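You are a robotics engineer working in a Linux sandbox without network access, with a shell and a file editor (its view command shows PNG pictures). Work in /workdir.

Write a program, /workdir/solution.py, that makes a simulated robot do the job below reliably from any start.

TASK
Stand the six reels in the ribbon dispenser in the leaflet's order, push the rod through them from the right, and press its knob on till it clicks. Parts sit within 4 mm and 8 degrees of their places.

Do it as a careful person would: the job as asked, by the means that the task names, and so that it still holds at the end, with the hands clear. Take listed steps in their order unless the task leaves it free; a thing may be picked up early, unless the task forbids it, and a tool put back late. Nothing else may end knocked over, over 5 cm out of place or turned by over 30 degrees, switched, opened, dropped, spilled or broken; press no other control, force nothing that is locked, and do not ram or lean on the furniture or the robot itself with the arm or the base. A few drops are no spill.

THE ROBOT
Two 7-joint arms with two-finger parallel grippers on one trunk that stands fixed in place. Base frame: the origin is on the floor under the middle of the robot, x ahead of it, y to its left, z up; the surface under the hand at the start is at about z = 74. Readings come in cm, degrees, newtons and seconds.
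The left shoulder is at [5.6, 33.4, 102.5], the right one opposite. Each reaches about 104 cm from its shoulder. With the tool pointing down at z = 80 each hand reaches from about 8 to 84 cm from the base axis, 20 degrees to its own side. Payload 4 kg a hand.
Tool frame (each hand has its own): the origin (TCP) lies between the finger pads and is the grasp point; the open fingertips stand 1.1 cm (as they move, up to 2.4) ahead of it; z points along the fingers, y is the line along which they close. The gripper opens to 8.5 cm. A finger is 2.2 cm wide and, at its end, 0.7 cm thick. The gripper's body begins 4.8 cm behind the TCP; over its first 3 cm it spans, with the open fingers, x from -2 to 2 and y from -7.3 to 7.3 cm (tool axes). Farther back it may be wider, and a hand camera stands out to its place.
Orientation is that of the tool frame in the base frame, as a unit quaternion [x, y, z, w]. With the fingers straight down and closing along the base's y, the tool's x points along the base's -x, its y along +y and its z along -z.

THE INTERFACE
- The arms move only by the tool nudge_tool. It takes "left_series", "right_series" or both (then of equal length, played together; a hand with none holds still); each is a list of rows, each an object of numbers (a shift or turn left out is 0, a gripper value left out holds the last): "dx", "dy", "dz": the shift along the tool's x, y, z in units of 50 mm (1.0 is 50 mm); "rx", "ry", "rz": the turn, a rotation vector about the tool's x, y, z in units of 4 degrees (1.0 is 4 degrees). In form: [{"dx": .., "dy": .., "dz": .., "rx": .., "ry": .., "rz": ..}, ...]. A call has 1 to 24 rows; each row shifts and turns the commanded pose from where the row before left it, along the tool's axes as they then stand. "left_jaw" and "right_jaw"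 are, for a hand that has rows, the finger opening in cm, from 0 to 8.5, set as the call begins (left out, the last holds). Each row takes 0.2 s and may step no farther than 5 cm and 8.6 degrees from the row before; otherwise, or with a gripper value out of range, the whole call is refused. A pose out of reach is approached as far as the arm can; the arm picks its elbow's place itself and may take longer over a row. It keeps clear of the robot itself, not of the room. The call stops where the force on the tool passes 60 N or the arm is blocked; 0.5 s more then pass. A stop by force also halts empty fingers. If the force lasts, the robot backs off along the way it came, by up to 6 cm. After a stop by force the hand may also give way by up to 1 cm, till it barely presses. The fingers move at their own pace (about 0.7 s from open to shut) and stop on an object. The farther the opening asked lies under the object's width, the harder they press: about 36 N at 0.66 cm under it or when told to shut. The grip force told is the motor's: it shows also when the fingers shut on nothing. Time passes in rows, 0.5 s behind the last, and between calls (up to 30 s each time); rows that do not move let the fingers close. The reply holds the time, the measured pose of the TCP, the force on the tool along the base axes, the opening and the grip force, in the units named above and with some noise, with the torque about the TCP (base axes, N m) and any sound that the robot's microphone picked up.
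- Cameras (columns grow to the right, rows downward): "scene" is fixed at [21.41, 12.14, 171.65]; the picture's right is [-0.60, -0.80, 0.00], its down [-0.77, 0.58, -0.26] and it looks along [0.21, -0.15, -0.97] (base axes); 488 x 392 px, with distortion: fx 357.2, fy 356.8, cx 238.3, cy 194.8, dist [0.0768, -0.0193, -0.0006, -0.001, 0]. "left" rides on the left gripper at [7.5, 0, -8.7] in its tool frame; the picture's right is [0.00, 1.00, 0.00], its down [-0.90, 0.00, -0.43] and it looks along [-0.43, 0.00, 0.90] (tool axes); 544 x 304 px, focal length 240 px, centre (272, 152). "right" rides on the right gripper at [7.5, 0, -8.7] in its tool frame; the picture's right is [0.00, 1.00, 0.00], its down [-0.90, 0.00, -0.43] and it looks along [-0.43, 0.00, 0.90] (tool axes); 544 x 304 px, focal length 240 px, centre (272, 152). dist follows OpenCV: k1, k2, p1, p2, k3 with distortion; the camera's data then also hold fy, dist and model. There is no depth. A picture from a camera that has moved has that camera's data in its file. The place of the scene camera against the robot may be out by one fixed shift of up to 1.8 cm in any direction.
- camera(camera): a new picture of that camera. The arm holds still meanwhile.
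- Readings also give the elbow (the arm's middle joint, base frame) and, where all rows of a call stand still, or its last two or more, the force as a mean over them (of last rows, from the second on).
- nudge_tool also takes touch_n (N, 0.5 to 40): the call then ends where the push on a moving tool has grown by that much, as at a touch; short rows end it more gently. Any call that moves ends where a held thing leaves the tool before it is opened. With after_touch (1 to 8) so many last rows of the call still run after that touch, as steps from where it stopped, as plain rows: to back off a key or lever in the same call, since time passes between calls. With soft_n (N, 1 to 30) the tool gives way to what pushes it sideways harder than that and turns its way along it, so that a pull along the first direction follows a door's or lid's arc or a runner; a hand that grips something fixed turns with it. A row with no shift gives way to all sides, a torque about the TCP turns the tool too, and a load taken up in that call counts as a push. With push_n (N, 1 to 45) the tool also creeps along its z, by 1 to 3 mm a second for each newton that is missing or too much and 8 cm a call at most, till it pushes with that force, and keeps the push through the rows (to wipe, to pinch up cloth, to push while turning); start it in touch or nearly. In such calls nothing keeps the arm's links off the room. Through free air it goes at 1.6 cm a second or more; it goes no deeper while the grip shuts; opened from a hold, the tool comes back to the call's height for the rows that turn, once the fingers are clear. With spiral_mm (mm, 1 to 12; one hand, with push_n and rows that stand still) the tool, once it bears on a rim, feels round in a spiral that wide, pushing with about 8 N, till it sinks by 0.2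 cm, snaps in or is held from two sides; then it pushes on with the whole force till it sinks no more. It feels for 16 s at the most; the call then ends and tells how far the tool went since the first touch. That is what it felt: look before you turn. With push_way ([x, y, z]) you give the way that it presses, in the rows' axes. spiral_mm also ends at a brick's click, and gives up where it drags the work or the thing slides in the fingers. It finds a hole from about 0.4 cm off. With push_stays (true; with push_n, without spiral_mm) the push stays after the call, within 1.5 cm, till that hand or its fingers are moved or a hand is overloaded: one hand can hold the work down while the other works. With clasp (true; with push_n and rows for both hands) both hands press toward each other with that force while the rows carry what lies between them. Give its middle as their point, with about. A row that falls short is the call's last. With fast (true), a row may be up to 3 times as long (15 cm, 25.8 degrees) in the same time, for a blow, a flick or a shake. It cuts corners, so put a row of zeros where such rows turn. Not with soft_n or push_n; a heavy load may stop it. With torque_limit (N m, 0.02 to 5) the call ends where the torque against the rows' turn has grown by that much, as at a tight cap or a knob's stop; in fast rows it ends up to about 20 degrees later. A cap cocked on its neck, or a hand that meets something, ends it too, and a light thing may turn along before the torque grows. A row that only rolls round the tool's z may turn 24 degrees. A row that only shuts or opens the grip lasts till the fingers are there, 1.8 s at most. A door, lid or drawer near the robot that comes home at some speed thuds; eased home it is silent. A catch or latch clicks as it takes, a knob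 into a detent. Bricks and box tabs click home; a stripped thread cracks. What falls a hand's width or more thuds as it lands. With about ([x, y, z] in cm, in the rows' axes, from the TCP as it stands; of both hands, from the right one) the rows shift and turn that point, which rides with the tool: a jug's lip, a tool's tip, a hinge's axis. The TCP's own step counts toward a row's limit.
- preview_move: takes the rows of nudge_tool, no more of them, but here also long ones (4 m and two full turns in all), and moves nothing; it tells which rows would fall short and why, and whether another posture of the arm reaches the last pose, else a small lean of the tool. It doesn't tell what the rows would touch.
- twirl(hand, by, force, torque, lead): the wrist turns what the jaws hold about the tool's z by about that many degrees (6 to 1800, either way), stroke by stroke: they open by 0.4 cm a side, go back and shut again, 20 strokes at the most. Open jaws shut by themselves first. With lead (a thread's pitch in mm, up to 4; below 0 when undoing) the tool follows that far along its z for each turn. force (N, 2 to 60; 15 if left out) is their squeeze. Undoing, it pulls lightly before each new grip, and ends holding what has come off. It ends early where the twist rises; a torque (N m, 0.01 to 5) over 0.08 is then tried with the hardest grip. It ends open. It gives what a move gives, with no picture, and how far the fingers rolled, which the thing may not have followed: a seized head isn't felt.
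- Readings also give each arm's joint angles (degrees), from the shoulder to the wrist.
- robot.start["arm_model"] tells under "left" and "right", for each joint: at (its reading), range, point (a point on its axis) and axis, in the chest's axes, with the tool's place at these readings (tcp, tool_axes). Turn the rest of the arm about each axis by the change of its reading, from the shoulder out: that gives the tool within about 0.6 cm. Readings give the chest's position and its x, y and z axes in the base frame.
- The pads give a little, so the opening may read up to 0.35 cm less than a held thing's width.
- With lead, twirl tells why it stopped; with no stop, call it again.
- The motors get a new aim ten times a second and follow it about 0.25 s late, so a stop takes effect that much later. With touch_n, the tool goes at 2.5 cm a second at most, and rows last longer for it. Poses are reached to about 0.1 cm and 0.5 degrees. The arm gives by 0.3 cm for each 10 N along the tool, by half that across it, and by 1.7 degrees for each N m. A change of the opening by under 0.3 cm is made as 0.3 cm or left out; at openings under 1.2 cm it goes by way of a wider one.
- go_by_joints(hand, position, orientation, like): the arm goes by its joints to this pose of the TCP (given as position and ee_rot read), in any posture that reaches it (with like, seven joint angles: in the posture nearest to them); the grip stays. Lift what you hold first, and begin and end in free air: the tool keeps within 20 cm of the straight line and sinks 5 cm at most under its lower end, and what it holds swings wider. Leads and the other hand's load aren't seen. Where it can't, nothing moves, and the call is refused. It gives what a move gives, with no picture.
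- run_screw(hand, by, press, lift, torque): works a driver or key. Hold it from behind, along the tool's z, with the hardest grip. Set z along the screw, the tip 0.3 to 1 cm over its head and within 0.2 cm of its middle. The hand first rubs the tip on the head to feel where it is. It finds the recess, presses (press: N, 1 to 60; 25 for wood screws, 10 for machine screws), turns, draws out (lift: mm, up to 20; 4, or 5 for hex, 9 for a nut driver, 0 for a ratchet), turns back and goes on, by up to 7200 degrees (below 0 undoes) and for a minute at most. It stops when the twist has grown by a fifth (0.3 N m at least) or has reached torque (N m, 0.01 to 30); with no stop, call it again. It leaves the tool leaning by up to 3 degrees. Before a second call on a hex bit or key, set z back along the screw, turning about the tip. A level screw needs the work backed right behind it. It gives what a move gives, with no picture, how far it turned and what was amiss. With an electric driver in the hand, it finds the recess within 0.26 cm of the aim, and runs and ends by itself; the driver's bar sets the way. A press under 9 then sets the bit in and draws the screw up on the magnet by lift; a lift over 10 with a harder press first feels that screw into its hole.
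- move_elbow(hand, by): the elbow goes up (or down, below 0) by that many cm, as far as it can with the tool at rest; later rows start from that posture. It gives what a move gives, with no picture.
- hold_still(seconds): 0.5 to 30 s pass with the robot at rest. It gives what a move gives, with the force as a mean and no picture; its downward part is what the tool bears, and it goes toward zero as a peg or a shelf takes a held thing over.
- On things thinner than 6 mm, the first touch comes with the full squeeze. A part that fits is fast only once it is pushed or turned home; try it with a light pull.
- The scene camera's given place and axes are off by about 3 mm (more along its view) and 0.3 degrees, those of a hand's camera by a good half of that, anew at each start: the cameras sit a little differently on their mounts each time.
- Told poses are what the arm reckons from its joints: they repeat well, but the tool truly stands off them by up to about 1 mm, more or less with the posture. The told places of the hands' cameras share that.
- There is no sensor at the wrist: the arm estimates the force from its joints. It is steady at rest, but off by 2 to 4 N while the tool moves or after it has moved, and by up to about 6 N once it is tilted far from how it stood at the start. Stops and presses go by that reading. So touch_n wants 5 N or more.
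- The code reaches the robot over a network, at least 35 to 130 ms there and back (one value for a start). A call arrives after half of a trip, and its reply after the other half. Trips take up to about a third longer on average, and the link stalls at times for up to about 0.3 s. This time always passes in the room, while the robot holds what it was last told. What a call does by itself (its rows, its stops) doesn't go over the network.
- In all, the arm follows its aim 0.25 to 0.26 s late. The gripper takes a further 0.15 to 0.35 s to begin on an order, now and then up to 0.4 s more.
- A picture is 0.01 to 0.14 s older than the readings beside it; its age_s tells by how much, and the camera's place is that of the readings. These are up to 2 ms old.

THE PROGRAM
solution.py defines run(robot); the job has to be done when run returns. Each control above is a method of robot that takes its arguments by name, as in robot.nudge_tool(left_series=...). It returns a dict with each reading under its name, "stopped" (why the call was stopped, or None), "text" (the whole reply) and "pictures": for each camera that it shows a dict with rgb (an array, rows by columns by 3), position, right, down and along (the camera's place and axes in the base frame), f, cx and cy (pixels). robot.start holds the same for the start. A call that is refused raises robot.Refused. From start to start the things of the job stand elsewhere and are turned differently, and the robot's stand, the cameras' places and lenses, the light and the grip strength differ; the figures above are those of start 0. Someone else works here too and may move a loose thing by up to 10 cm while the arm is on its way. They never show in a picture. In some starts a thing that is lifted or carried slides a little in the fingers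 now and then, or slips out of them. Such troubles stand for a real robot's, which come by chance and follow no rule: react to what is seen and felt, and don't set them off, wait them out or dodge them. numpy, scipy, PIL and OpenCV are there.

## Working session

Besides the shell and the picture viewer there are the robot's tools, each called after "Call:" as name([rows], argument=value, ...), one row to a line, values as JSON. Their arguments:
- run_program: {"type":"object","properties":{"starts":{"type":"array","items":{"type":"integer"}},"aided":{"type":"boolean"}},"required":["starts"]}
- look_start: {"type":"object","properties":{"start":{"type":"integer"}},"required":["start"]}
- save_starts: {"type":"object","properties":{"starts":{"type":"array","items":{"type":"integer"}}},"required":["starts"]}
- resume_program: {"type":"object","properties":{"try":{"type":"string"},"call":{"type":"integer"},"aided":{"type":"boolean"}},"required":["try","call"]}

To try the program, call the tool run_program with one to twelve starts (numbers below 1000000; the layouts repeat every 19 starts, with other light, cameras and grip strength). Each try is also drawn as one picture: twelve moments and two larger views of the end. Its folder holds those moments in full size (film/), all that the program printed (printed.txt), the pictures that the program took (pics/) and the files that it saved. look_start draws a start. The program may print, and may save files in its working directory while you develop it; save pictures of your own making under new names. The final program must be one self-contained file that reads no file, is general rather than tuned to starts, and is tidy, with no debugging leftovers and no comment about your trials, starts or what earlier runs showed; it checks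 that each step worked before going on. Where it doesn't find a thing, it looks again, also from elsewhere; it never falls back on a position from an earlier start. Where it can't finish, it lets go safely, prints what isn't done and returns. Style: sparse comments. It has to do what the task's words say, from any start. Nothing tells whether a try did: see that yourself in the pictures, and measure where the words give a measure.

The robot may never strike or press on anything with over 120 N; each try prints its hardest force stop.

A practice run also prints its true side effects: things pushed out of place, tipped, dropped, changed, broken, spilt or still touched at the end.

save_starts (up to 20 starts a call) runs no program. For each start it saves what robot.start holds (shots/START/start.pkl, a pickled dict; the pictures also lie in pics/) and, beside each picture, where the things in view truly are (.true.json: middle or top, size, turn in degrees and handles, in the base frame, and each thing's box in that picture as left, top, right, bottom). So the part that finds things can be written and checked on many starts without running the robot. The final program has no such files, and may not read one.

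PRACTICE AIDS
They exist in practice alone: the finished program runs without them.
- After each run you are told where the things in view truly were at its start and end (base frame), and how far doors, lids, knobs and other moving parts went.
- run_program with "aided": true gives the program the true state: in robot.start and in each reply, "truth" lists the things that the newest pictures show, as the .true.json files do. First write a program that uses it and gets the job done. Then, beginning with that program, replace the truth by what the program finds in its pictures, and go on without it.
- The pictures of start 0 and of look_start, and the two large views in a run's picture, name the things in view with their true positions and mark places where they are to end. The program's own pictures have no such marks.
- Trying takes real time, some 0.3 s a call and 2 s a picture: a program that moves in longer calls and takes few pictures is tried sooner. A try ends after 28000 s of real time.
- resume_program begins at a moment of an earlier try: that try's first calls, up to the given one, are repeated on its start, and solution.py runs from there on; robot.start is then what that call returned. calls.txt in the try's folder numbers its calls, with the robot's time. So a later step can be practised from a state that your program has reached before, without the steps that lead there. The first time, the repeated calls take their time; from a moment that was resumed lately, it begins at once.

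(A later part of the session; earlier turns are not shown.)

Call:
run_program(starts=[1024,1025,1026,1027,1028,1029,1030,1031,1032,1033,1034,1035])

```text
start 1024: the program ran to its end; ended at 421 s after 237 calls; force stops 0; side effects: none; picture: runs/064_start1024/film.png
truly, at the start (base frame, cm): ribbon dispenser middle [47.1, -8.7, 77.3], turned 108.0 degrees; white tulle reel middle [26.4, -36.2, 77.3], turned -3.0 degrees; teal tulle reel middle [29.1, 8.5, 77.3], turned -3.0 degrees; yellow satin reel middle [26.1, -41.4, 77.3], turned -3.0 degrees; pink lace reel middle [28.5, -1.9, 77.3], turned -3.0 degrees; brown velvet reel middle [26.7, -31.0, 77.3], turned -3.0 degrees; purple satin reel middle [28.8, 3.3, 77.3], turned -3.0 degrees; dispenser rod middle [35.1, -21.3, 76.6], turned 177.0 degrees; rod knob middle [36.5, 3.1, 76.2], turned 156.0 degrees; dispenser leaflet middle [70.9, -8.9, 87.3], turned -79.0 degrees; reel project board middle [37.0, -17.0, 75.3], turned -93.0 degrees
truly, at the end (base frame, cm): ribbon dispenser middle [43.7, -13.7, 77.3], turned -93.0 degrees; white tulle reel middle [44.1, -5.1, 78.4], turned 177.0 degrees; teal tulle reel middle [44.1, -8.6, 78.5], turned -3.0 degrees; yellow satin reel middle [43.7, -12.0, 78.4], turned 177.0 degrees; pink lace reel middle [43.8, -15.3, 78.4], turned -3.0 degrees; brown velvet reel middle [43.5, -18.8, 78.5], turned 177.0 degrees; purple satin reel middle [43.3, -22.1, 78.5], turned -3.0 degrees; dispenser rod middle [43.6, -14.9, 78.4], turned 177.0 degrees; rod knob middle [44.4, -0.9, 78.4], turned 177.0 degrees
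Setback: the dispenser has slipped out of the right hand.
Done.

start 1025: the program ran to its end; ended at 315 s after 190 calls; force stops 0; side effects: none; picture: runs/064_start1025/film.png
truly, at the start (base frame, cm): ribbon dispenser middle [63.6, -10.9, 77.3], turned -90.0 degrees; white tulle reel middle [41.1, -38.1, 77.3], turned -3.0 degrees; teal tulle reel middle [43.1, 6.6, 77.3], turned -3.0 degrees; yellow satin reel middle [40.9, -43.3, 77.3], turned -3.0 degrees; pink lace reel middle [42.6, -3.7, 77.3], turned -3.0 degrees; brown velvet reel middle [41.3, -32.9, 77.3], turned -3.0 degrees; purple satin reel middle [42.8, 1.4, 77.3], turned -3.0 degrees; dispenser rod middle [49.6, -23.1, 76.6], turned 177.0 degrees; rod knob middle [50.5, 1.4, 76.2], turned 157.0 degrees; reel project board middle [51.3, -18.7, 75.3], turned -93.0 degrees; dispenser leaflet middle [85.0, -16.2, 87.3], turned -91.0 degrees
truly, at the end (base frame, cm): ribbon dispenser middle [63.7, -10.9, 77.3], turned -90.0 degrees; white tulle reel middle [63.8, -2.4, 78.4], turned 0.0 degrees; teal tulle reel middle [63.8, -5.8, 78.4], turned 0.0 degrees; yellow satin reel middle [63.8, -9.2, 78.4], turned 0.0 degrees; pink lace reel middle [63.8, -12.5, 78.5], turned 0.0 degrees; brown velvet reel middle [63.5, -15.9, 78.4], turned -180.0 degrees; purple satin reel middle [63.8, -19.4, 78.4], turned 0.0 degrees; dispenser rod middle [63.7, -12.1, 78.4], turned 180.0 degrees; rod knob middle [63.7, 1.9, 78.4], turned 180.0 degrees
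Done.

start 1026: the program ran to its end; ended at 342 s after 206 calls; force stops 0; side effects: none; picture: runs/064_start1026/film.png
truly, at the start (base frame, cm): ribbon dispenser middle [55.4, -5.5, 77.3], turned -90.0 degrees; white tulle reel middle [37.1, -28.8, 77.3], turned 0.0 degrees; teal tulle reel middle [37.1, 16.0, 77.3], turned 0.0 degrees; yellow satin reel middle [37.1, -34.0, 77.3], turned 0.0 degrees; pink lace reel middle [37.1, 5.6, 77.3], turned 0.0 degrees; brown velvet reel middle [37.1, -23.6, 77.3], turned 0.0 degrees; purple satin reel middle [37.1, 10.8, 77.3], turned 0.0 degrees; dispenser rod middle [44.9, -13.4, 76.6], turned -180.0 degrees; rod knob middle [44.8, 11.0, 76.2], turned 160.0 degrees; reel project board middle [46.4, -9.0, 75.3], turned -90.0 degrees; dispenser leaflet middle [80.2, -8.1, 87.3], turned -92.0 degrees
truly, at the end (base frame, cm): ribbon dispenser middle [55.4, -5.5, 77.3], turned -89.0 degrees; white tulle reel middle [55.5, 3.0, 78.4], turned 1.0 degrees; teal tulle reel middle [55.5, -0.5, 78.4], turned 1.0 degrees; yellow satin reel middle [55.5, -3.8, 78.5], turned 1.0 degrees; pink lace reel middle [55.6, -7.3, 78.4], turned 1.0 degrees; brown velvet reel middle [55.3, -10.7, 78.4], turned -179.0 degrees; purple satin reel middle [55.7, -14.0, 78.4], turned 1.0 degrees; dispenser rod middle [55.4, -6.7, 78.4], turned -179.0 degrees; rod knob middle [55.2, 7.3, 78.4], turned -180.0 degrees
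Done.

start 1027: the program ran to its end; ended at 397 s after 212 calls; force stops 0; side effects: none; picture: runs/064_start1027/film.png
truly, at the start (base frame, cm): ribbon dispenser middle [51.8, -5.6, 77.3], turned 88.0 degrees; white tulle reel middle [32.1, -27.3, 77.3], turned 2.0 degrees; teal tulle reel middle [30.9, 17.5, 77.3], turned 2.0 degrees; yellow satin reel middle [32.2, -32.5, 77.3], turned 2.0 degrees; pink lace reel middle [31.1, 7.1, 77.3], turned 2.0 degrees; brown velvet reel middle [31.9, -22.1, 77.3], turned 2.0 degrees; purple satin reel middle [31.0, 12.3, 77.3], turned 2.0 degrees; dispenser rod middle [39.4, -11.7, 76.6], turned -178.0 degrees; rod knob middle [38.7, 12.8, 76.2], turned 161.0 degrees; reel project board middle [40.9, -7.2, 75.3], turned -88.0 degrees; dispenser leaflet middle [74.3, 3.0, 87.3], turned -96.0 degrees
truly, at the end (base frame, cm): ribbon dispenser middle [51.0, -5.3, 77.3], turned -88.0 degrees; white tulle reel middle [50.9, 3.2, 78.4], turned 2.0 degrees; teal tulle reel middle [51.0, -0.3, 78.4], turned 2.0 degrees; yellow satin reel middle [50.8, -3.7, 78.5], turned -178.0 degrees; pink lace reel middle [51.2, -7.1, 78.4], turned 2.0 degrees; brown velvet reel middle [51.0, -10.4, 78.5], turned -178.0 degrees; purple satin reel middle [51.3, -13.9, 78.4], turned 2.0 degrees; dispenser rod middle [51.0, -6.5, 78.4], turned -178.0 degrees; rod knob middle [50.5, 7.5, 78.4], turned -178.0 degrees
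Done.

start 1028: the program ran to its end; ended at 362 s after 206 calls; force stops 0; side effects: none; picture: runs/064_start1028/film.png
truly, at the start (base frame, cm): ribbon dispenser middle [49.3, -11.3, 77.3], turned 90.0 degrees; white tulle reel middle [34.3, -32.0, 77.3], turned -1.0 degrees; teal tulle reel middle [35.2, 12.8, 77.3], turned -1.0 degrees; yellow satin reel middle [34.2, -37.2, 77.3], turned -1.0 degrees; pink lace reel middle [35.0, 2.4, 77.3], turned -1.0 degrees; brown velvet reel middle [34.4, -26.8, 77.3], turned -1.0 degrees; purple satin reel middle [35.1, 7.6, 77.3], turned -1.0 degrees; dispenser rod middle [42.4, -16.7, 76.6], turned 179.0 degrees; rod knob middle [42.8, 7.7, 76.2], turned 159.0 degrees; reel project board middle [44.1, -12.4, 75.3], turned -91.0 degrees; dispenser leaflet middle [72.8, -13.2, 87.3], turned -90.0 degrees
truly, at the end (base frame, cm): ribbon dispenser middle [50.5, -11.1, 77.3], turned -91.0 degrees; white tulle reel middle [50.8, -2.7, 78.4], turned -1.0 degrees; teal tulle reel middle [50.8, -6.1, 78.5], turned -1.0 degrees; yellow satin reel middle [50.7, -9.5, 78.5], turned -1.0 degrees; pink lace reel middle [50.7, -12.9, 78.4], turned -1.0 degrees; brown velvet reel middle [50.3, -16.3, 78.5], turned 179.0 degrees; purple satin reel middle [50.6, -19.7, 78.4], turned -1.0 degrees; dispenser rod middle [50.5, -12.3, 78.4], turned 179.0 degrees; rod knob middle [50.7, 1.7, 78.4], turned 179.0 degrees
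Done.

start 1029: the program ran to its end; ended at 368 s after 209 calls; force stops 0; side effects: none; picture: runs/064_start1029/film.png
truly, at the start (base frame, cm): ribbon dispenser middle [46.7, -5.3, 77.3], turned 75.0 degrees; white tulle reel middle [27.0, -29.3, 77.3], turned -1.0 degrees; teal tulle reel middle [27.7, 15.5, 77.3], turned -1.0 degrees; yellow satin reel middle [27.0, -34.5, 77.3], turned -1.0 degrees; pink lace reel middle [27.5, 5.1, 77.3], turned -1.0 degrees; brown velvet reel middle [27.1, -24.1, 77.3], turned -1.0 degrees; purple satin reel middle [27.6, 10.3, 77.3], turned -1.0 degrees; dispenser rod middle [35.0, -14.0, 76.6], turned 179.0 degrees; rod knob middle [35.3, 10.5, 76.2], turned 159.0 degrees; dispenser leaflet middle [67.8, -19.9, 87.3], turned -93.0 degrees; reel project board middle [36.7, -9.6, 75.3], turned -91.0 degrees
truly, at the end (base frame, cm): ribbon dispenser middle [46.7, -5.5, 77.3], turned -91.0 degrees; white tulle reel middle [46.7, 3.0, 78.5], turned 180.0 degrees; teal tulle reel middle [46.7, -0.5, 78.5], turned -1.0 degrees; yellow satin reel middle [46.7, -3.8, 78.5], turned 179.0 degrees; pink lace reel middle [46.7, -7.2, 78.5], turned -1.0 degrees; brown velvet reel middle [46.8, -10.7, 78.5], turned -1.0 degrees; purple satin reel middle [46.7, -14.0, 78.5], turned -1.0 degrees; dispenser rod middle [46.6, -6.7, 78.4], turned 179.0 degrees; rod knob middle [46.8, 7.3, 78.4], turned 179.0 degrees
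Done.

start 1030: the program ran to its end; ended at 332 s after 201 calls; force stops 0; side effects: none; picture: runs/064_start1030/film.png
truly, at the start (base frame, cm): ribbon dispenser middle [48.4, -22.6, 77.3], turned -90.0 degrees; white tulle reel middle [28.2, -35.4, 77.3], turned -2.0 degrees; teal tulle reel middle [30.1, 9.4, 77.3], turned -2.0 degrees; yellow satin reel middle [28.0, -40.6, 77.3], turned -2.0 degrees; pink lace reel middle [29.7, -1.0, 77.3], turned -2.0 degrees; brown velvet reel middle [28.5, -30.2, 77.3], turned -2.0 degrees; purple satin reel middle [29.9, 4.2, 77.3], turned -2.0 degrees; dispenser rod middle [36.7, -20.3, 76.6], turned 178.0 degrees; rod knob middle [37.6, 4.1, 76.2], turned 157.0 degrees; dispenser leaflet middle [67.4, -25.7, 87.3], turned -89.0 degrees; reel project board middle [38.4, -16.0, 75.3], turned -92.0 degrees
truly, at the end (base frame, cm): ribbon dispenser middle [48.4, -22.6, 77.3], turned -90.0 degrees; white tulle reel middle [48.2, -14.1, 78.5], turned -180.0 degrees; teal tulle reel middle [48.5, -17.5, 78.4], turned 0.0 degrees; yellow satin reel middle [48.3, -20.9, 78.5], turned -180.0 degrees; pink lace reel middle [48.5, -24.4, 78.4], turned 0.0 degrees; brown velvet reel middle [48.3, -27.7, 78.4], turned -180.0 degrees; purple satin reel middle [48.6, -31.1, 78.4], turned 0.0 degrees; dispenser rod middle [48.4, -23.8, 78.4], turned -180.0 degrees; rod knob middle [48.3, -9.8, 78.4], turned -180.0 degrees
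Done.

start 1031: the program ran to its end; ended at 371 s after 197 calls; force stops 0; side effects: none; picture: runs/064_start1031/film.png
truly, at the start (base frame, cm): ribbon dispenser middle [48.7, 6.2, 77.3], turned 94.0 degrees; white tulle reel middle [28.7, -24.1, 77.3], turned -2.0 degrees; teal tulle reel middle [30.0, 20.6, 77.3], turned -2.0 degrees; yellow satin reel middle [28.5, -29.3, 77.3], turned -2.0 degrees; pink lace reel middle [29.7, 10.3, 77.3], turned -2.0 degrees; brown velvet reel middle [28.8, -18.9, 77.3], turned -2.0 degrees; purple satin reel middle [29.8, 15.4, 77.3], turned -2.0 degrees; dispenser rod middle [36.9, -9.0, 76.6], turned 178.0 degrees; rod knob middle [37.5, 15.5, 76.2], turned 158.0 degrees; reel project board middle [38.6, -4.6, 75.3], turned -92.0 degrees; dispenser leaflet middle [70.2, -8.8, 87.3], turned -101.0 degrees
truly, at the end (base frame, cm): ribbon dispenser middle [48.9, 6.1, 77.3], turned -92.0 degrees; white tulle reel middle [49.3, 14.6, 78.5], turned -2.0 degrees; teal tulle reel middle [49.1, 11.2, 78.5], turned -2.0 degrees; yellow satin reel middle [48.8, 7.8, 78.5], turned 178.0 degrees; pink lace reel middle [48.9, 4.3, 78.5], turned -2.0 degrees; brown velvet reel middle [48.6, 1.0, 78.4], turned 178.0 degrees; purple satin reel middle [48.8, -2.4, 78.4], turned -2.0 degrees; dispenser rod middle [48.8, 5.0, 78.4], turned 178.0 degrees; rod knob middle [49.2, 19.0, 78.4], turned 178.0 degrees
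Done.

start 1032: the program ran to its end; ended at 364 s after 203 calls; force stops 0; side effects: none; picture: runs/064_start1032/film.png
truly, at the start (base frame, cm): ribbon dispenser middle [56.2, -6.7, 77.3], turned 78.0 degrees; white tulle reel middle [39.8, -24.0, 77.3], turned 0.0 degrees; teal tulle reel middle [39.4, 20.8, 77.3], turned 0.0 degrees; yellow satin reel middle [39.8, -29.2, 77.3], turned 0.0 degrees; pink lace reel middle [39.5, 10.4, 77.3], turned 0.0 degrees; brown velvet reel middle [39.7, -18.8, 77.3], turned 0.0 degrees; purple satin reel middle [39.4, 15.6, 77.3], turned 0.0 degrees; dispenser rod middle [47.4, -8.5, 76.6], turned -180.0 degrees; rod knob middle [47.1, 15.9, 76.2], turned 160.0 degrees; reel project board middle [49.0, -4.1, 75.3], turned -90.0 degrees; dispenser leaflet middle [81.3, -3.6, 87.3], turned -78.0 degrees
truly, at the end (base frame, cm): ribbon dispenser middle [56.2, -6.6, 77.3], turned -89.0 degrees; white tulle reel middle [56.3, 1.8, 78.4], turned 1.0 degrees; teal tulle reel middle [56.3, -1.6, 78.5], turned 1.0 degrees; yellow satin reel middle [56.3, -5.0, 78.5], turned 1.0 degrees; pink lace reel middle [56.4, -8.3, 78.5], turned 1.0 degrees; brown velvet reel middle [56.4, -11.7, 78.5], turned 1.0 degrees; purple satin reel middle [56.5, -15.2, 78.4], turned 1.0 degrees; dispenser rod middle [56.2, -7.8, 78.4], turned -179.0 degrees; rod knob middle [56.0, 6.2, 78.4], turned -179.0 degrees
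Done.

start 1033: the program ran to its end; ended at 334 s after 204 calls; force stops 0; side effects: none; picture: runs/064_start1033/film.png
truly, at the start (base frame, cm): ribbon dispenser middle [75.5, -11.7, 77.3], turned -99.0 degrees; white tulle reel middle [56.6, -37.2, 77.3], turned 1.0 degrees; teal tulle reel middle [56.2, 7.6, 77.3], turned 1.0 degrees; yellow satin reel middle [56.7, -42.4, 77.3], turned 1.0 degrees; pink lace reel middle [56.3, -2.8, 77.3], turned 1.0 degrees; brown velvet reel middle [56.6, -32.0, 77.3], turned 1.0 degrees; purple satin reel middle [56.3, 2.4, 77.3], turned 1.0 degrees; dispenser rod middle [64.3, -21.7, 76.6], turned -179.0 degrees; rod knob middle [64.0, 2.7, 76.2], turned 160.0 degrees; reel project board middle [65.8, -17.3, 75.3], turned -89.0 degrees
truly, at the end (base frame, cm): ribbon dispenser middle [72.3, -14.1, 77.3], turned -89.0 degrees; white tulle reel middle [72.1, -5.7, 78.4], turned -179.0 degrees; teal tulle reel middle [72.4, -9.1, 78.5], turned 0.0 degrees; yellow satin reel middle [72.2, -12.4, 78.5], turned -179.0 degrees; pink lace reel middle [72.5, -15.8, 78.4], turned 1.0 degrees; brown velvet reel middle [72.3, -19.2, 78.5], turned -180.0 degrees; purple satin reel middle [72.6, -22.6, 78.4], turned 1.0 degrees; dispenser rod middle [72.3, -15.2, 78.4], turned -179.0 degrees; rod knob middle [72.2, -1.2, 78.4], turned -179.0 degrees
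Done.

start 1034: the program ran to its end; ended at 368 s after 212 calls; force stops 0; side effects: none; picture: runs/064_start1034/film.png
truly, at the start (base frame, cm): ribbon dispenser middle [56.1, 0.0, 77.3], turned 83.0 degrees; white tulle reel middle [40.1, -30.7, 77.3], turned 3.0 degrees; teal tulle reel middle [38.0, 14.1, 77.3], turned 3.0 degrees; yellow satin reel middle [40.3, -35.9, 77.3], turned 3.0 degrees; pink lace reel middle [38.5, 3.7, 77.3], turned 3.0 degrees; brown velvet reel middle [39.9, -25.5, 77.3], turned 3.0 degrees; purple satin reel middle [38.3, 8.9, 77.3], turned 3.0 degrees; dispenser rod middle [47.2, -14.9, 76.6], turned -177.0 degrees; rod knob middle [46.0, 9.5, 76.2], turned 162.0 degrees; reel project board middle [48.5, -10.4, 75.3], turned -87.0 degrees; dispenser leaflet middle [77.7, -0.4, 87.3], turned -94.0 degrees
truly, at the end (base frame, cm): ribbon dispenser middle [56.2, -0.5, 77.3], turned -87.0 degrees; white tulle reel middle [55.7, 7.9, 78.5], turned -177.0 degrees; teal tulle reel middle [56.1, 4.5, 78.5], turned 3.0 degrees; yellow satin reel middle [56.3, 1.1, 78.5], turned 3.0 degrees; pink lace reel middle [56.4, -2.2, 78.5], turned 3.0 degrees; brown velvet reel middle [56.3, -5.6, 78.5], turned -177.0 degrees; purple satin reel middle [56.7, -8.9, 78.5], turned 3.0 degrees; dispenser rod middle [56.3, -1.6, 78.4], turned -177.0 degrees; rod knob middle [55.7, 12.4, 78.4], turned -177.0 degrees
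Done.

start 1035: the program ran to its end; ended at 300 s after 177 calls; force stops 0; side effects: none; picture: runs/064_start1035/film.png
truly, at the start (base frame, cm): ribbon dispenser middle [63.7, -5.4, 77.3], turned -89.0 degrees; white tulle reel middle [42.4, -35.5, 77.3], turned -3.0 degrees; teal tulle reel middle [44.8, 9.3, 77.3], turned -3.0 degrees; yellow satin reel middle [42.2, -40.7, 77.3], turned -3.0 degrees; pink lace reel middle [44.2, -1.1, 77.3], turned -3.0 degrees; brown velvet reel middle [42.7, -30.3, 77.3], turned -3.0 degrees; purple satin reel middle [44.5, 4.1, 77.3], turned -3.0 degrees; dispenser rod middle [51.0, -20.5, 76.6], turned 177.0 degrees; rod knob middle [52.2, 3.9, 76.2], turned 157.0 degrees; reel project board middle [52.8, -16.2, 75.3], turned -93.0 degrees; dispenser leaflet middle [84.1, -14.8, 87.3], turned -94.0 degrees
truly, at the end (base frame, cm): ribbon dispenser middle [63.7, -5.4, 77.3], turned -89.0 degrees; white tulle reel middle [63.5, 3.2, 78.5], turned -179.0 degrees; teal tulle reel middle [63.8, -0.3, 78.5], turned 1.0 degrees; yellow satin reel middle [63.8, -3.7, 78.5], turned 1.0 degrees; pink lace reel middle [63.9, -7.1, 78.5], turned 1.0 degrees; brown velvet reel middle [64.0, -10.5, 78.4], turned 1.0 degrees; purple satin reel middle [64.0, -13.8, 78.5], turned 1.0 degrees; dispenser rod middle [63.7, -6.5, 78.4], turned -179.0 degrees; rod knob middle [63.5, 7.5, 78.4], turned -179.0 degrees
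Done.
```

View /workdir/runs/064_start1024/film.png

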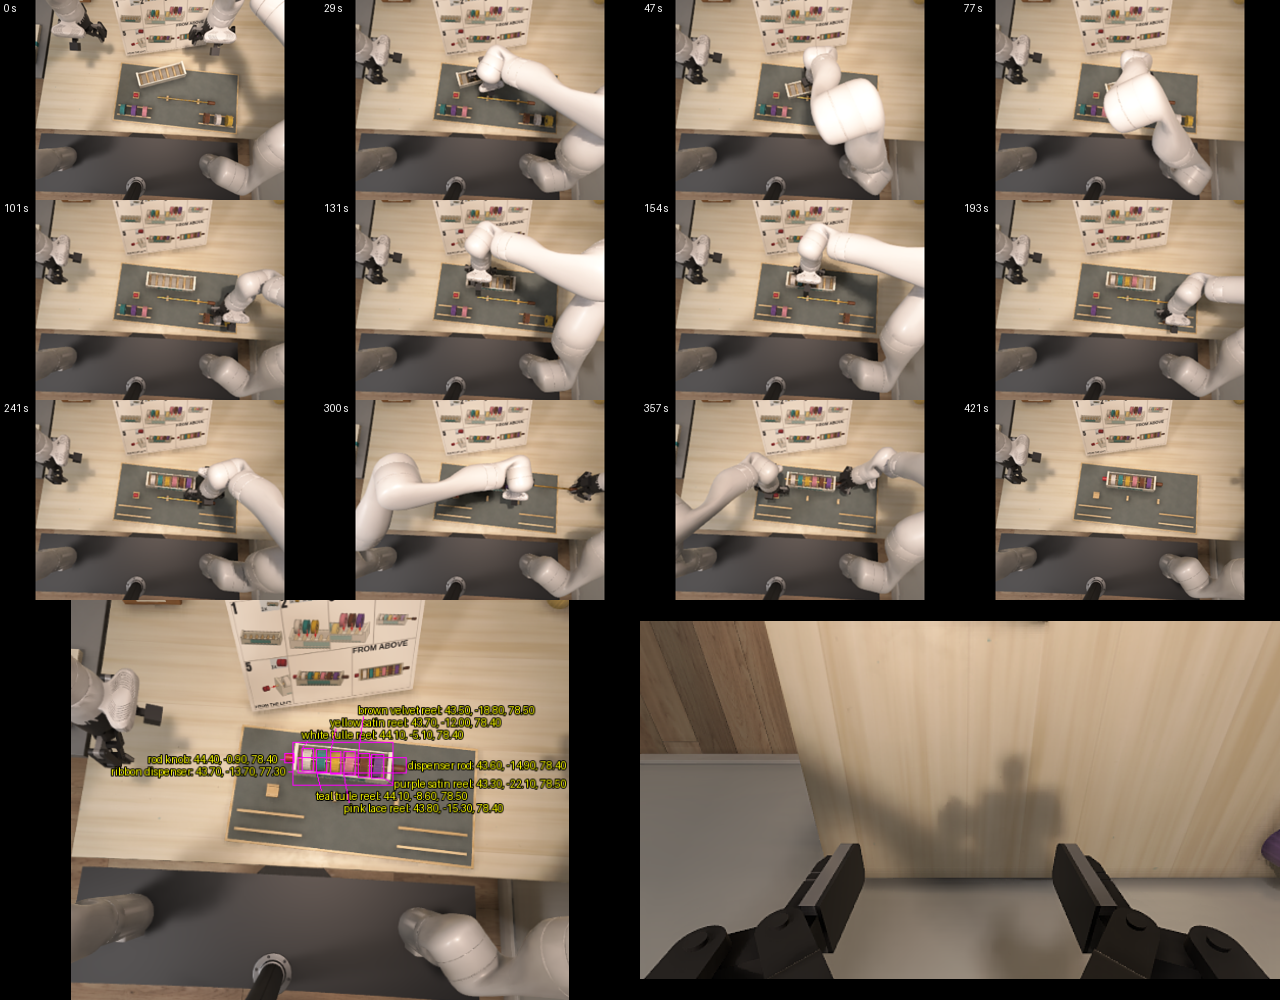

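Call:
run_program(starts=[1036,1037,1038,1039,1040,1041,1042,1043,1044,1045,1046,1047])

```text
start 1036: the program ran to its end; ended at 376 s after 219 calls; force stops 0; side effects: none; picture: runs/065_start1036/film.png
truly, at the start (base frame, cm): ribbon dispenser middle [54.3, 1.4, 77.3], turned 86.0 degrees; white tulle reel middle [34.6, -31.2, 77.3], turned 2.0 degrees; teal tulle reel middle [32.6, 13.5, 77.3], turned 2.0 degrees; yellow satin reel middle [34.8, -36.4, 77.3], turned 2.0 degrees; pink lace reel middle [33.1, 3.2, 77.3], turned 2.0 degrees; brown velvet reel middle [34.4, -26.0, 77.3], turned 2.0 degrees; purple satin reel middle [32.9, 8.4, 77.3], turned 2.0 degrees; dispenser rod middle [41.7, -15.5, 76.6], turned -178.0 degrees; rod knob middle [40.6, 8.9, 76.2], turned 162.0 degrees; reel project board middle [43.1, -11.0, 75.3], turned -88.0 degrees; dispenser leaflet middle [75.4, -1.4, 87.3], turned -92.0 degrees
truly, at the end (base frame, cm): ribbon dispenser middle [52.7, 0.3, 77.3], turned -87.0 degrees; white tulle reel middle [52.3, 8.7, 78.5], turned 3.0 degrees; teal tulle reel middle [52.3, 5.3, 78.5], turned -177.0 degrees; yellow satin reel middle [52.7, 2.0, 78.5], turned 3.0 degrees; pink lace reel middle [52.9, -1.4, 78.5], turned 3.0 degrees; brown velvet reel middle [53.0, -4.8, 78.5], turned 3.0 degrees; purple satin reel middle [53.2, -8.2, 78.5], turned 3.0 degrees; dispenser rod middle [52.7, -0.9, 78.4], turned -177.0 degrees; rod knob middle [52.0, 13.1, 78.4], turned -177.0 degrees
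Done.

start 1037: the program ran to its end; ended at 336 s after 192 calls; force stops 0; side effects: none; picture: runs/065_start1037/film.png
truly, at the start (base frame, cm): ribbon dispenser middle [46.5, -12.5, 77.3], turned -89.0 degrees; white tulle reel middle [28.3, -36.0, 77.3], turned 1.0 degrees; teal tulle reel middle [27.9, 8.8, 77.3], turned 1.0 degrees; yellow satin reel middle [28.4, -41.2, 77.3], turned 1.0 degrees; pink lace reel middle [28.0, -1.6, 77.3], turned 1.0 degrees; brown velvet reel middle [28.3, -30.8, 77.3], turned 1.0 degrees; purple satin reel middle [27.9, 3.6, 77.3], turned 1.0 degrees; dispenser rod middle [36.0, -20.5, 76.6], turned -179.0 degrees; rod knob middle [35.6, 3.9, 76.2], turned 160.0 degrees; dispenser leaflet middle [66.9, -16.2, 87.3], turned -98.0 degrees; reel project board middle [37.5, -16.1, 75.3], turned -89.0 degrees
truly, at the end (base frame, cm): ribbon dispenser middle [46.6, -12.7, 77.3], turned -89.0 degrees; white tulle reel middle [46.4, -4.1, 78.4], turned -179.0 degrees; teal tulle reel middle [46.7, -7.6, 78.4], turned 1.0 degrees; yellow satin reel middle [46.7, -11.0, 78.5], turned 1.0 degrees; pink lace reel middle [46.8, -14.4, 78.4], turned 1.0 degrees; brown velvet reel middle [46.6, -17.7, 78.5], turned -180.0 degrees; purple satin reel middle [46.9, -21.2, 78.4], turned 1.0 degrees; dispenser rod middle [46.7, -13.8, 78.4], turned -179.0 degrees; rod knob middle [46.5, 0.2, 78.4], turned -180.0 degrees
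Done.

start 1038: the program ran to its end; ended at 316 s after 188 calls; force stops 0; side effects: none; picture: runs/065_start1038/film.png
truly, at the start (base frame, cm): ribbon dispenser middle [57.1, -9.7, 77.3], turned -91.0 degrees; white tulle reel middle [38.1, -32.5, 77.3], turned -1.0 degrees; teal tulle reel middle [39.3, 12.3, 77.3], turned -1.0 degrees; yellow satin reel middle [38.0, -37.7, 77.3], turned -1.0 degrees; pink lace reel middle [39.0, 1.9, 77.3], turned -1.0 degrees; brown velvet reel middle [38.3, -27.3, 77.3], turned -1.0 degrees; purple satin reel middle [39.1, 7.1, 77.3], turned -1.0 degrees; dispenser rod middle [46.3, -17.3, 76.6], turned 179.0 degrees; rod knob middle [46.8, 7.1, 76.2], turned 158.0 degrees; reel project board middle [48.0, -13.0, 75.3], turned -91.0 degrees; dispenser leaflet middle [81.0, -7.4, 87.3], turned -107.0 degrees
truly, at the end (base frame, cm): ribbon dispenser middle [57.2, -9.4, 77.3], turned -91.0 degrees; white tulle reel middle [57.5, -0.9, 78.5], turned -1.0 degrees; teal tulle reel middle [57.5, -4.3, 78.4], turned -1.0 degrees; yellow satin reel middle [57.1, -7.7, 78.5], turned 179.0 degrees; pink lace reel middle [57.3, -11.1, 78.5], turned -1.0 degrees; brown velvet reel middle [57.0, -14.5, 78.5], turned 179.0 degrees; purple satin reel middle [57.1, -17.8, 78.5], turned -1.0 degrees; dispenser rod middle [57.1, -10.6, 78.4], turned 179.0 degrees; rod knob middle [57.4, 3.4, 78.4], turned 179.0 degrees
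Done.

start 1039: the program ran to its end; ended at 343 s after 192 calls; force stops 0; side effects: none; picture: runs/065_start1039/film.png
truly, at the start (base frame, cm): ribbon dispenser middle [47.1, -2.3, 77.3], turned -79.0 degrees; white tulle reel middle [27.1, -27.3, 77.3], turned -3.0 degrees; teal tulle reel middle [29.5, 17.4, 77.3], turned -3.0 degrees; yellow satin reel middle [26.8, -32.5, 77.3], turned -3.0 degrees; pink lace reel middle [28.9, 7.0, 77.3], turned -3.0 degrees; brown velvet reel middle [27.4, -22.2, 77.3], turned -3.0 degrees; purple satin reel middle [29.2, 12.2, 77.3], turned -3.0 degrees; dispenser rod middle [35.7, -12.4, 76.6], turned 177.0 degrees; rod knob middle [36.9, 12.1, 76.2], turned 157.0 degrees; dispenser leaflet middle [66.3, 2.7, 87.3], turned -92.0 degrees; reel project board middle [37.5, -8.1, 75.3], turned -93.0 degrees
truly, at the end (base frame, cm): ribbon dispenser middle [46.9, -2.3, 77.3], turned -93.0 degrees; white tulle reel middle [47.2, 6.1, 78.5], turned 177.0 degrees; teal tulle reel middle [47.3, 2.7, 78.5], turned -3.0 degrees; yellow satin reel middle [46.9, -0.7, 78.5], turned 177.0 degrees; pink lace reel middle [47.0, -4.1, 78.5], turned -3.0 degrees; brown velvet reel middle [46.6, -7.4, 78.5], turned 177.0 degrees; purple satin reel middle [46.6, -10.8, 78.5], turned -3.0 degrees; dispenser rod middle [46.9, -3.5, 78.4], turned 177.0 degrees; rod knob middle [47.5, 10.5, 78.4], turned 177.0 degrees
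Done.

start 1040: the program ran to its end; ended at 324 s after 182 calls; force stops 0; side effects: none; picture: runs/065_start1040/film.png
truly, at the start (base frame, cm): ribbon dispenser middle [56.0, -11.1, 77.3], turned -90.0 degrees; white tulle reel middle [37.8, -34.5, 77.3], turned 0.0 degrees; teal tulle reel middle [37.6, 10.3, 77.3], turned 0.0 degrees; yellow satin reel middle [37.8, -39.7, 77.3], turned 0.0 degrees; pink lace reel middle [37.6, -0.1, 77.3], turned 0.0 degrees; brown velvet reel middle [37.7, -29.3, 77.3], turned 0.0 degrees; purple satin reel middle [37.6, 5.1, 77.3], turned 0.0 degrees; dispenser rod middle [45.5, -19.1, 76.6], turned -180.0 degrees; rod knob middle [45.3, 5.4, 76.2], turned 160.0 degrees; reel project board middle [47.1, -14.7, 75.3], turned -90.0 degrees; dispenser leaflet middle [79.1, -8.7, 87.3], turned -95.0 degrees
truly, at the end (base frame, cm): ribbon dispenser middle [56.1, -11.2, 77.3], turned -90.0 degrees; white tulle reel middle [56.2, -2.7, 78.4], turned 0.0 degrees; teal tulle reel middle [56.0, -6.1, 78.5], turned -180.0 degrees; yellow satin reel middle [56.0, -9.4, 78.5], turned -180.0 degrees; pink lace reel middle [56.2, -12.9, 78.5], turned 0.0 degrees; brown velvet reel middle [56.0, -16.2, 78.4], turned -180.0 degrees; purple satin reel middle [56.3, -19.7, 78.5], turned 0.0 degrees; dispenser rod middle [56.1, -12.3, 78.4], turned -180.0 degrees; rod knob middle [56.0, 1.7, 78.4], turned -180.0 degrees
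Done.

start 1041: the program ran to its end; ended at 330 s after 192 calls; force stops 0; side effects: none; picture: runs/065_start1041/film.png
truly, at the start (base frame, cm): ribbon dispenser middle [48.5, -13.7, 77.3], turned -104.0 degrees; white tulle reel middle [27.4, -36.3, 77.3], turned -3.0 degrees; teal tulle reel middle [29.5, 8.5, 77.3], turned -3.0 degrees; yellow satin reel middle [27.2, -41.5, 77.3], turned -3.0 degrees; pink lace reel middle [29.0, -1.9, 77.3], turned -3.0 degrees; brown velvet reel middle [27.7, -31.1, 77.3], turned -3.0 degrees; purple satin reel middle [29.2, 3.3, 77.3], turned -3.0 degrees; dispenser rod middle [35.9, -21.3, 76.6], turned 177.0 degrees; rod knob middle [36.9, 3.2, 76.2], turned 157.0 degrees; reel project board middle [37.7, -16.9, 75.3], turned -93.0 degrees; dispenser leaflet middle [70.3, -9.6, 87.3], turned -81.0 degrees
truly, at the end (base frame, cm): ribbon dispenser middle [48.1, -13.7, 77.3], turned -93.0 degrees; white tulle reel middle [48.4, -5.1, 78.4], turned 177.0 degrees; teal tulle reel middle [48.5, -8.6, 78.5], turned -3.0 degrees; yellow satin reel middle [48.1, -12.0, 78.5], turned 177.0 degrees; pink lace reel middle [48.1, -15.3, 78.5], turned -3.0 degrees; brown velvet reel middle [47.7, -18.7, 78.4], turned 177.0 degrees; purple satin reel middle [47.6, -22.1, 78.5], turned 177.0 degrees; dispenser rod middle [48.1, -14.9, 78.4], turned 177.0 degrees; rod knob middle [48.8, -0.9, 78.4], turned 177.0 degrees
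Done.

start 1042: the program ran to its end; ended at 360 s after 206 calls; force stops 0; side effects: none; picture: runs/065_start1042/film.png
truly, at the start (base frame, cm): ribbon dispenser middle [61.9, -2.2, 77.3], turned -108.0 degrees; white tulle reel middle [44.5, -33.4, 77.3], turned -1.0 degrees; teal tulle reel middle [45.1, 11.4, 77.3], turned -1.0 degrees; yellow satin reel middle [44.4, -38.6, 77.3], turned -1.0 degrees; pink lace reel middle [45.0, 1.0, 77.3], turned -1.0 degrees; brown velvet reel middle [44.6, -28.2, 77.3], turned -1.0 degrees; purple satin reel middle [45.1, 6.2, 77.3], turned -1.0 degrees; dispenser rod middle [52.5, -18.1, 76.6], turned 179.0 degrees; rod knob middle [52.8, 6.3, 76.2], turned 159.0 degrees; reel project board middle [54.1, -13.8, 75.3], turned -91.0 degrees; dispenser leaflet middle [84.0, -11.4, 87.3], turned -91.0 degrees
truly, at the end (base frame, cm): ribbon dispenser middle [60.7, -2.9, 77.3], turned -91.0 degrees; white tulle reel middle [60.9, 5.6, 78.4], turned -1.0 degrees; teal tulle reel middle [60.8, 2.2, 78.5], turned -1.0 degrees; yellow satin reel middle [60.6, -1.1, 78.5], turned 179.0 degrees; pink lace reel middle [60.8, -4.6, 78.5], turned -1.0 degrees; brown velvet reel middle [60.7, -8.0, 78.4], turned -1.0 degrees; purple satin reel middle [60.4, -11.4, 78.5], turned 179.0 degrees; dispenser rod middle [60.6, -4.1, 78.4], turned 179.0 degrees; rod knob middle [60.8, 9.9, 78.4], turned 179.0 degrees
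Setback: the fingers met something beside the dispenser.
Done.

start 1043: the program ran to its end; ended at 368 s after 219 calls; force stops 0; side effects: none; picture: runs/065_start1043/film.png
truly, at the start (base frame, cm): ribbon dispenser middle [47.1, -8.7, 77.3], turned 108.0 degrees; white tulle reel middle [26.4, -36.2, 77.3], turned -3.0 degrees; teal tulle reel middle [29.1, 8.5, 77.3], turned -3.0 degrees; yellow satin reel middle [26.1, -41.4, 77.3], turned -3.0 degrees; pink lace reel middle [28.5, -1.8, 77.3], turned -3.0 degrees; brown velvet reel middle [26.7, -31.0, 77.3], turned -3.0 degrees; purple satin reel middle [28.8, 3.3, 77.3], turned -3.0 degrees; dispenser rod middle [35.1, -21.3, 76.6], turned 177.0 degrees; rod knob middle [36.5, 3.1, 76.2], turned 156.0 degrees; reel project board middle [37.0, -17.0, 75.3], turned -93.0 degrees; dispenser leaflet middle [70.9, -8.9, 87.3], turned -79.0 degrees
truly, at the end (base frame, cm): ribbon dispenser middle [47.3, -9.1, 77.3], turned -94.0 degrees; white tulle reel middle [47.9, -0.6, 78.5], turned 176.0 degrees; teal tulle reel middle [47.6, -4.0, 78.5], turned 177.0 degrees; yellow satin reel middle [47.4, -7.3, 78.4], turned 176.0 degrees; pink lace reel middle [47.1, -10.7, 78.5], turned 176.0 degrees; brown velvet reel middle [46.9, -14.1, 78.4], turned 176.0 degrees; purple satin reel middle [46.9, -17.5, 78.4], turned -4.0 degrees; dispenser rod middle [47.2, -10.2, 78.4], turned 176.0 degrees; rod knob middle [48.0, 3.8, 78.4], turned 176.0 degrees
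Done.

start 1044: the program ran to its end; ended at 359 s after 206 calls; force stops 0; side effects: none; picture: runs/065_start1044/film.png
truly, at the start (base frame, cm): ribbon dispenser middle [63.6, -10.9, 77.3], turned -90.0 degrees; white tulle reel middle [41.1, -38.1, 77.3], turned -3.0 degrees; teal tulle reel middle [43.1, 6.6, 77.3], turned -3.0 degrees; yellow satin reel middle [40.8, -43.3, 77.3], turned -3.0 degrees; pink lace reel middle [42.6, -3.8, 77.3], turned -3.0 degrees; brown velvet reel middle [41.3, -32.9, 77.3], turned -3.0 degrees; purple satin reel middle [42.8, 1.4, 77.3], turned -3.0 degrees; dispenser rod middle [49.5, -23.1, 76.6], turned 177.0 degrees; rod knob middle [50.5, 1.3, 76.2], turned 157.0 degrees; reel project board middle [51.3, -18.8, 75.3], turned -93.0 degrees; dispenser leaflet middle [85.0, -16.2, 87.3], turned -91.0 degrees
truly, at the end (base frame, cm): ribbon dispenser middle [63.6, -11.0, 77.3], turned -90.0 degrees; white tulle reel middle [63.8, -2.5, 78.5], turned 0.0 degrees; teal tulle reel middle [63.8, -5.9, 78.4], turned 0.0 degrees; yellow satin reel middle [63.8, -9.4, 78.5], turned 0.0 degrees; pink lace reel middle [63.8, -12.8, 78.5], turned 0.0 degrees; brown velvet reel middle [63.5, -16.2, 78.5], turned -180.0 degrees; purple satin reel middle [63.7, -19.5, 78.5], turned 0.0 degrees; dispenser rod middle [63.6, -12.2, 78.4], turned 180.0 degrees; rod knob middle [63.7, 1.8, 78.4], turned 0.0 degrees
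Done.

start 1045: the program ran to its end; ended at 348 s after 210 calls; force stops 0; side effects: none; picture: runs/065_start1045/film.png
truly, at the start (base frame, cm): ribbon dispenser middle [55.4, -5.5, 77.3], turned -90.0 degrees; white tulle reel middle [37.1, -28.8, 77.3], turned 0.0 degrees; teal tulle reel middle [37.1, 16.0, 77.3], turned 0.0 degrees; yellow satin reel middle [37.1, -34.0, 77.3], turned 0.0 degrees; pink lace reel middle [37.1, 5.6, 77.3], turned 0.0 degrees; brown velvet reel middle [37.1, -23.6, 77.3], turned 0.0 degrees; purple satin reel middle [37.1, 10.8, 77.3], turned 0.0 degrees; dispenser rod middle [44.9, -13.4, 76.6], turned -180.0 degrees; rod knob middle [44.8, 11.0, 76.2], turned 160.0 degrees; reel project board middle [46.4, -9.0, 75.3], turned -90.0 degrees; dispenser leaflet middle [80.2, -8.1, 87.3], turned -92.0 degrees
truly, at the end (base frame, cm): ribbon dispenser middle [55.5, -5.7, 77.3], turned -90.0 degrees; white tulle reel middle [55.7, 2.8, 78.5], turned 0.0 degrees; teal tulle reel middle [55.6, -0.5, 78.5], turned 0.0 degrees; yellow satin reel middle [55.4, -4.0, 78.5], turned 180.0 degrees; pink lace reel middle [55.4, -7.3, 78.5], turned 180.0 degrees; brown velvet reel middle [55.4, -10.7, 78.4], turned 180.0 degrees; purple satin reel middle [55.6, -14.1, 78.5], turned 0.0 degrees; dispenser rod middle [55.5, -6.9, 78.4], turned 180.0 degrees; rod knob middle [55.6, 7.1, 78.4], turned 180.0 degrees
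Done.

start 1046: the program ran to its end; ended at 391 s after 216 calls; force stops 0; side effects: none; picture: runs/065_start1046/film.png
truly, at the start (base frame, cm): ribbon dispenser middle [51.8, -5.6, 77.3], turned 88.0 degrees; white tulle reel middle [32.1, -27.3, 77.3], turned 2.0 degrees; teal tulle reel middle [30.9, 17.5, 77.3], turned 2.0 degrees; yellow satin reel middle [32.2, -32.5, 77.3], turned 2.0 degrees; pink lace reel middle [31.1, 7.1, 77.3], turned 2.0 degrees; brown velvet reel middle [31.9, -22.1, 77.3], turned 2.0 degrees; purple satin reel middle [31.0, 12.3, 77.3], turned 2.0 degrees; dispenser rod middle [39.4, -11.7, 76.6], turned -178.0 degrees; rod knob middle [38.7, 12.8, 76.2], turned 161.0 degrees; reel project board middle [40.9, -7.2, 75.3], turned -88.0 degrees; dispenser leaflet middle [74.3, 3.0, 87.3], turned -96.0 degrees
truly, at the end (base frame, cm): ribbon dispenser middle [50.8, -5.5, 77.3], turned -89.0 degrees; white tulle reel middle [50.8, 3.1, 78.4], turned 1.0 degrees; teal tulle reel middle [50.8, -0.4, 78.4], turned 1.0 degrees; yellow satin reel middle [50.9, -3.8, 78.4], turned 1.0 degrees; pink lace reel middle [51.0, -7.2, 78.4], turned 1.0 degrees; brown velvet reel middle [50.8, -10.6, 78.5], turned -179.0 degrees; purple satin reel middle [51.1, -13.9, 78.4], turned 1.0 degrees; dispenser rod middle [50.8, -6.6, 78.4], turned -179.0 degrees; rod knob middle [50.5, 7.4, 78.4], turned -179.0 degrees
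Setback: the dispenser has slipped out of the right hand.
Done.

start 1047: the program ran to its end; ended at 341 s after 204 calls; force stops 0; side effects: none; picture: runs/065_start1047/film.png
truly, at the start (base frame, cm): ribbon dispenser middle [49.3, -11.3, 77.3], turned 90.0 degrees; white tulle reel middle [34.3, -32.0, 77.3], turned -1.0 degrees; teal tulle reel middle [35.2, 12.8, 77.3], turned -1.0 degrees; yellow satin reel middle [34.3, -37.2, 77.3], turned -1.0 degrees; pink lace reel middle [35.0, 2.4, 77.3], turned -1.0 degrees; brown velvet reel middle [34.4, -26.8, 77.3], turned -1.0 degrees; purple satin reel middle [35.1, 7.6, 77.3], turned -1.0 degrees; dispenser rod middle [42.4, -16.7, 76.6], turned 179.0 degrees; rod knob middle [42.8, 7.7, 76.2], turned 159.0 degrees; reel project board middle [44.1, -12.4, 75.3], turned -91.0 degrees; dispenser leaflet middle [72.8, -13.1, 87.3], turned -90.0 degrees
truly, at the end (base frame, cm): ribbon dispenser middle [50.8, -11.1, 77.3], turned -91.0 degrees; white tulle reel middle [51.0, -2.7, 78.5], turned -1.0 degrees; teal tulle reel middle [51.0, -6.0, 78.5], turned -1.0 degrees; yellow satin reel middle [50.9, -9.5, 78.5], turned -1.0 degrees; pink lace reel middle [50.9, -12.9, 78.5], turned -1.0 degrees; brown velvet reel middle [50.6, -16.2, 78.4], turned 179.0 degrees; purple satin reel middle [50.6, -19.7, 78.4], turned 179.0 degrees; dispenser rod middle [50.8, -12.3, 78.4], turned 179.0 degrees; rod knob middle [51.0, 1.7, 78.4], turned 179.0 degrees
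Done.
```

```bash
cd /workdir && cmp solution.py runs/065_start1044/solution.py && echo same; for s in 1044 1042; do ls runs/065_start$s/pics | tail -2; done; grep -n -i "stopped\|touch" runs/065_start1042/calls.txt | cut -c1-220 | head -5; python3 - <<'E'
import cv2,glob,numpy as np
ims=[]
for r in sorted(glob.glob('/workdir/runs/06[45]_start*')):
    f=sorted(p for p in glob.glob(r+'/pics/*left*') if p.endswith(('.png','.jpg')))[-1]
    im=cv2.imread(f)[40:220,60:484].copy(); cv2.putText(im,r[-4:],(4,14),0,.5,(0,255,255)); ims.append(im)
cv2.imwrite('/workdir/pics/ends.png',np.vstack([np.hstack(ims[i:i+4]) for i in range(0,24,4)]))
E
```

```text
same
242_left.json
242_left.png
240_left.json
240_left.png
```

View /workdir/pics/ends.png

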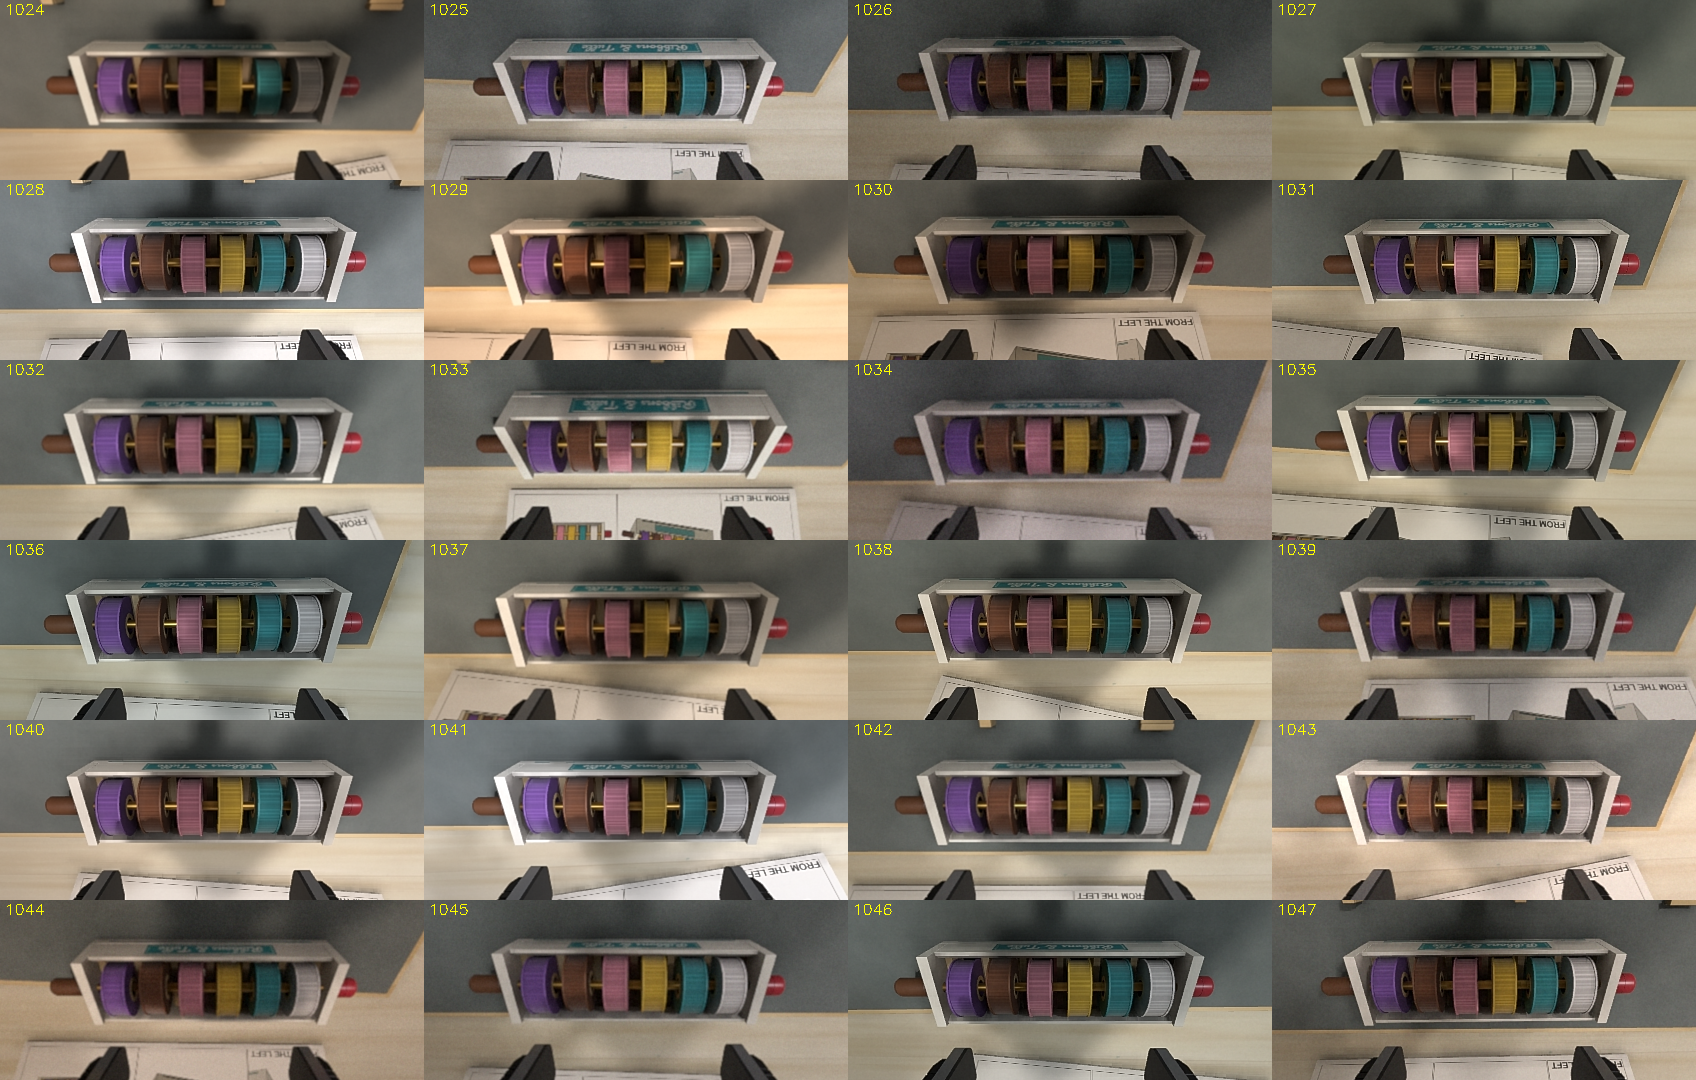

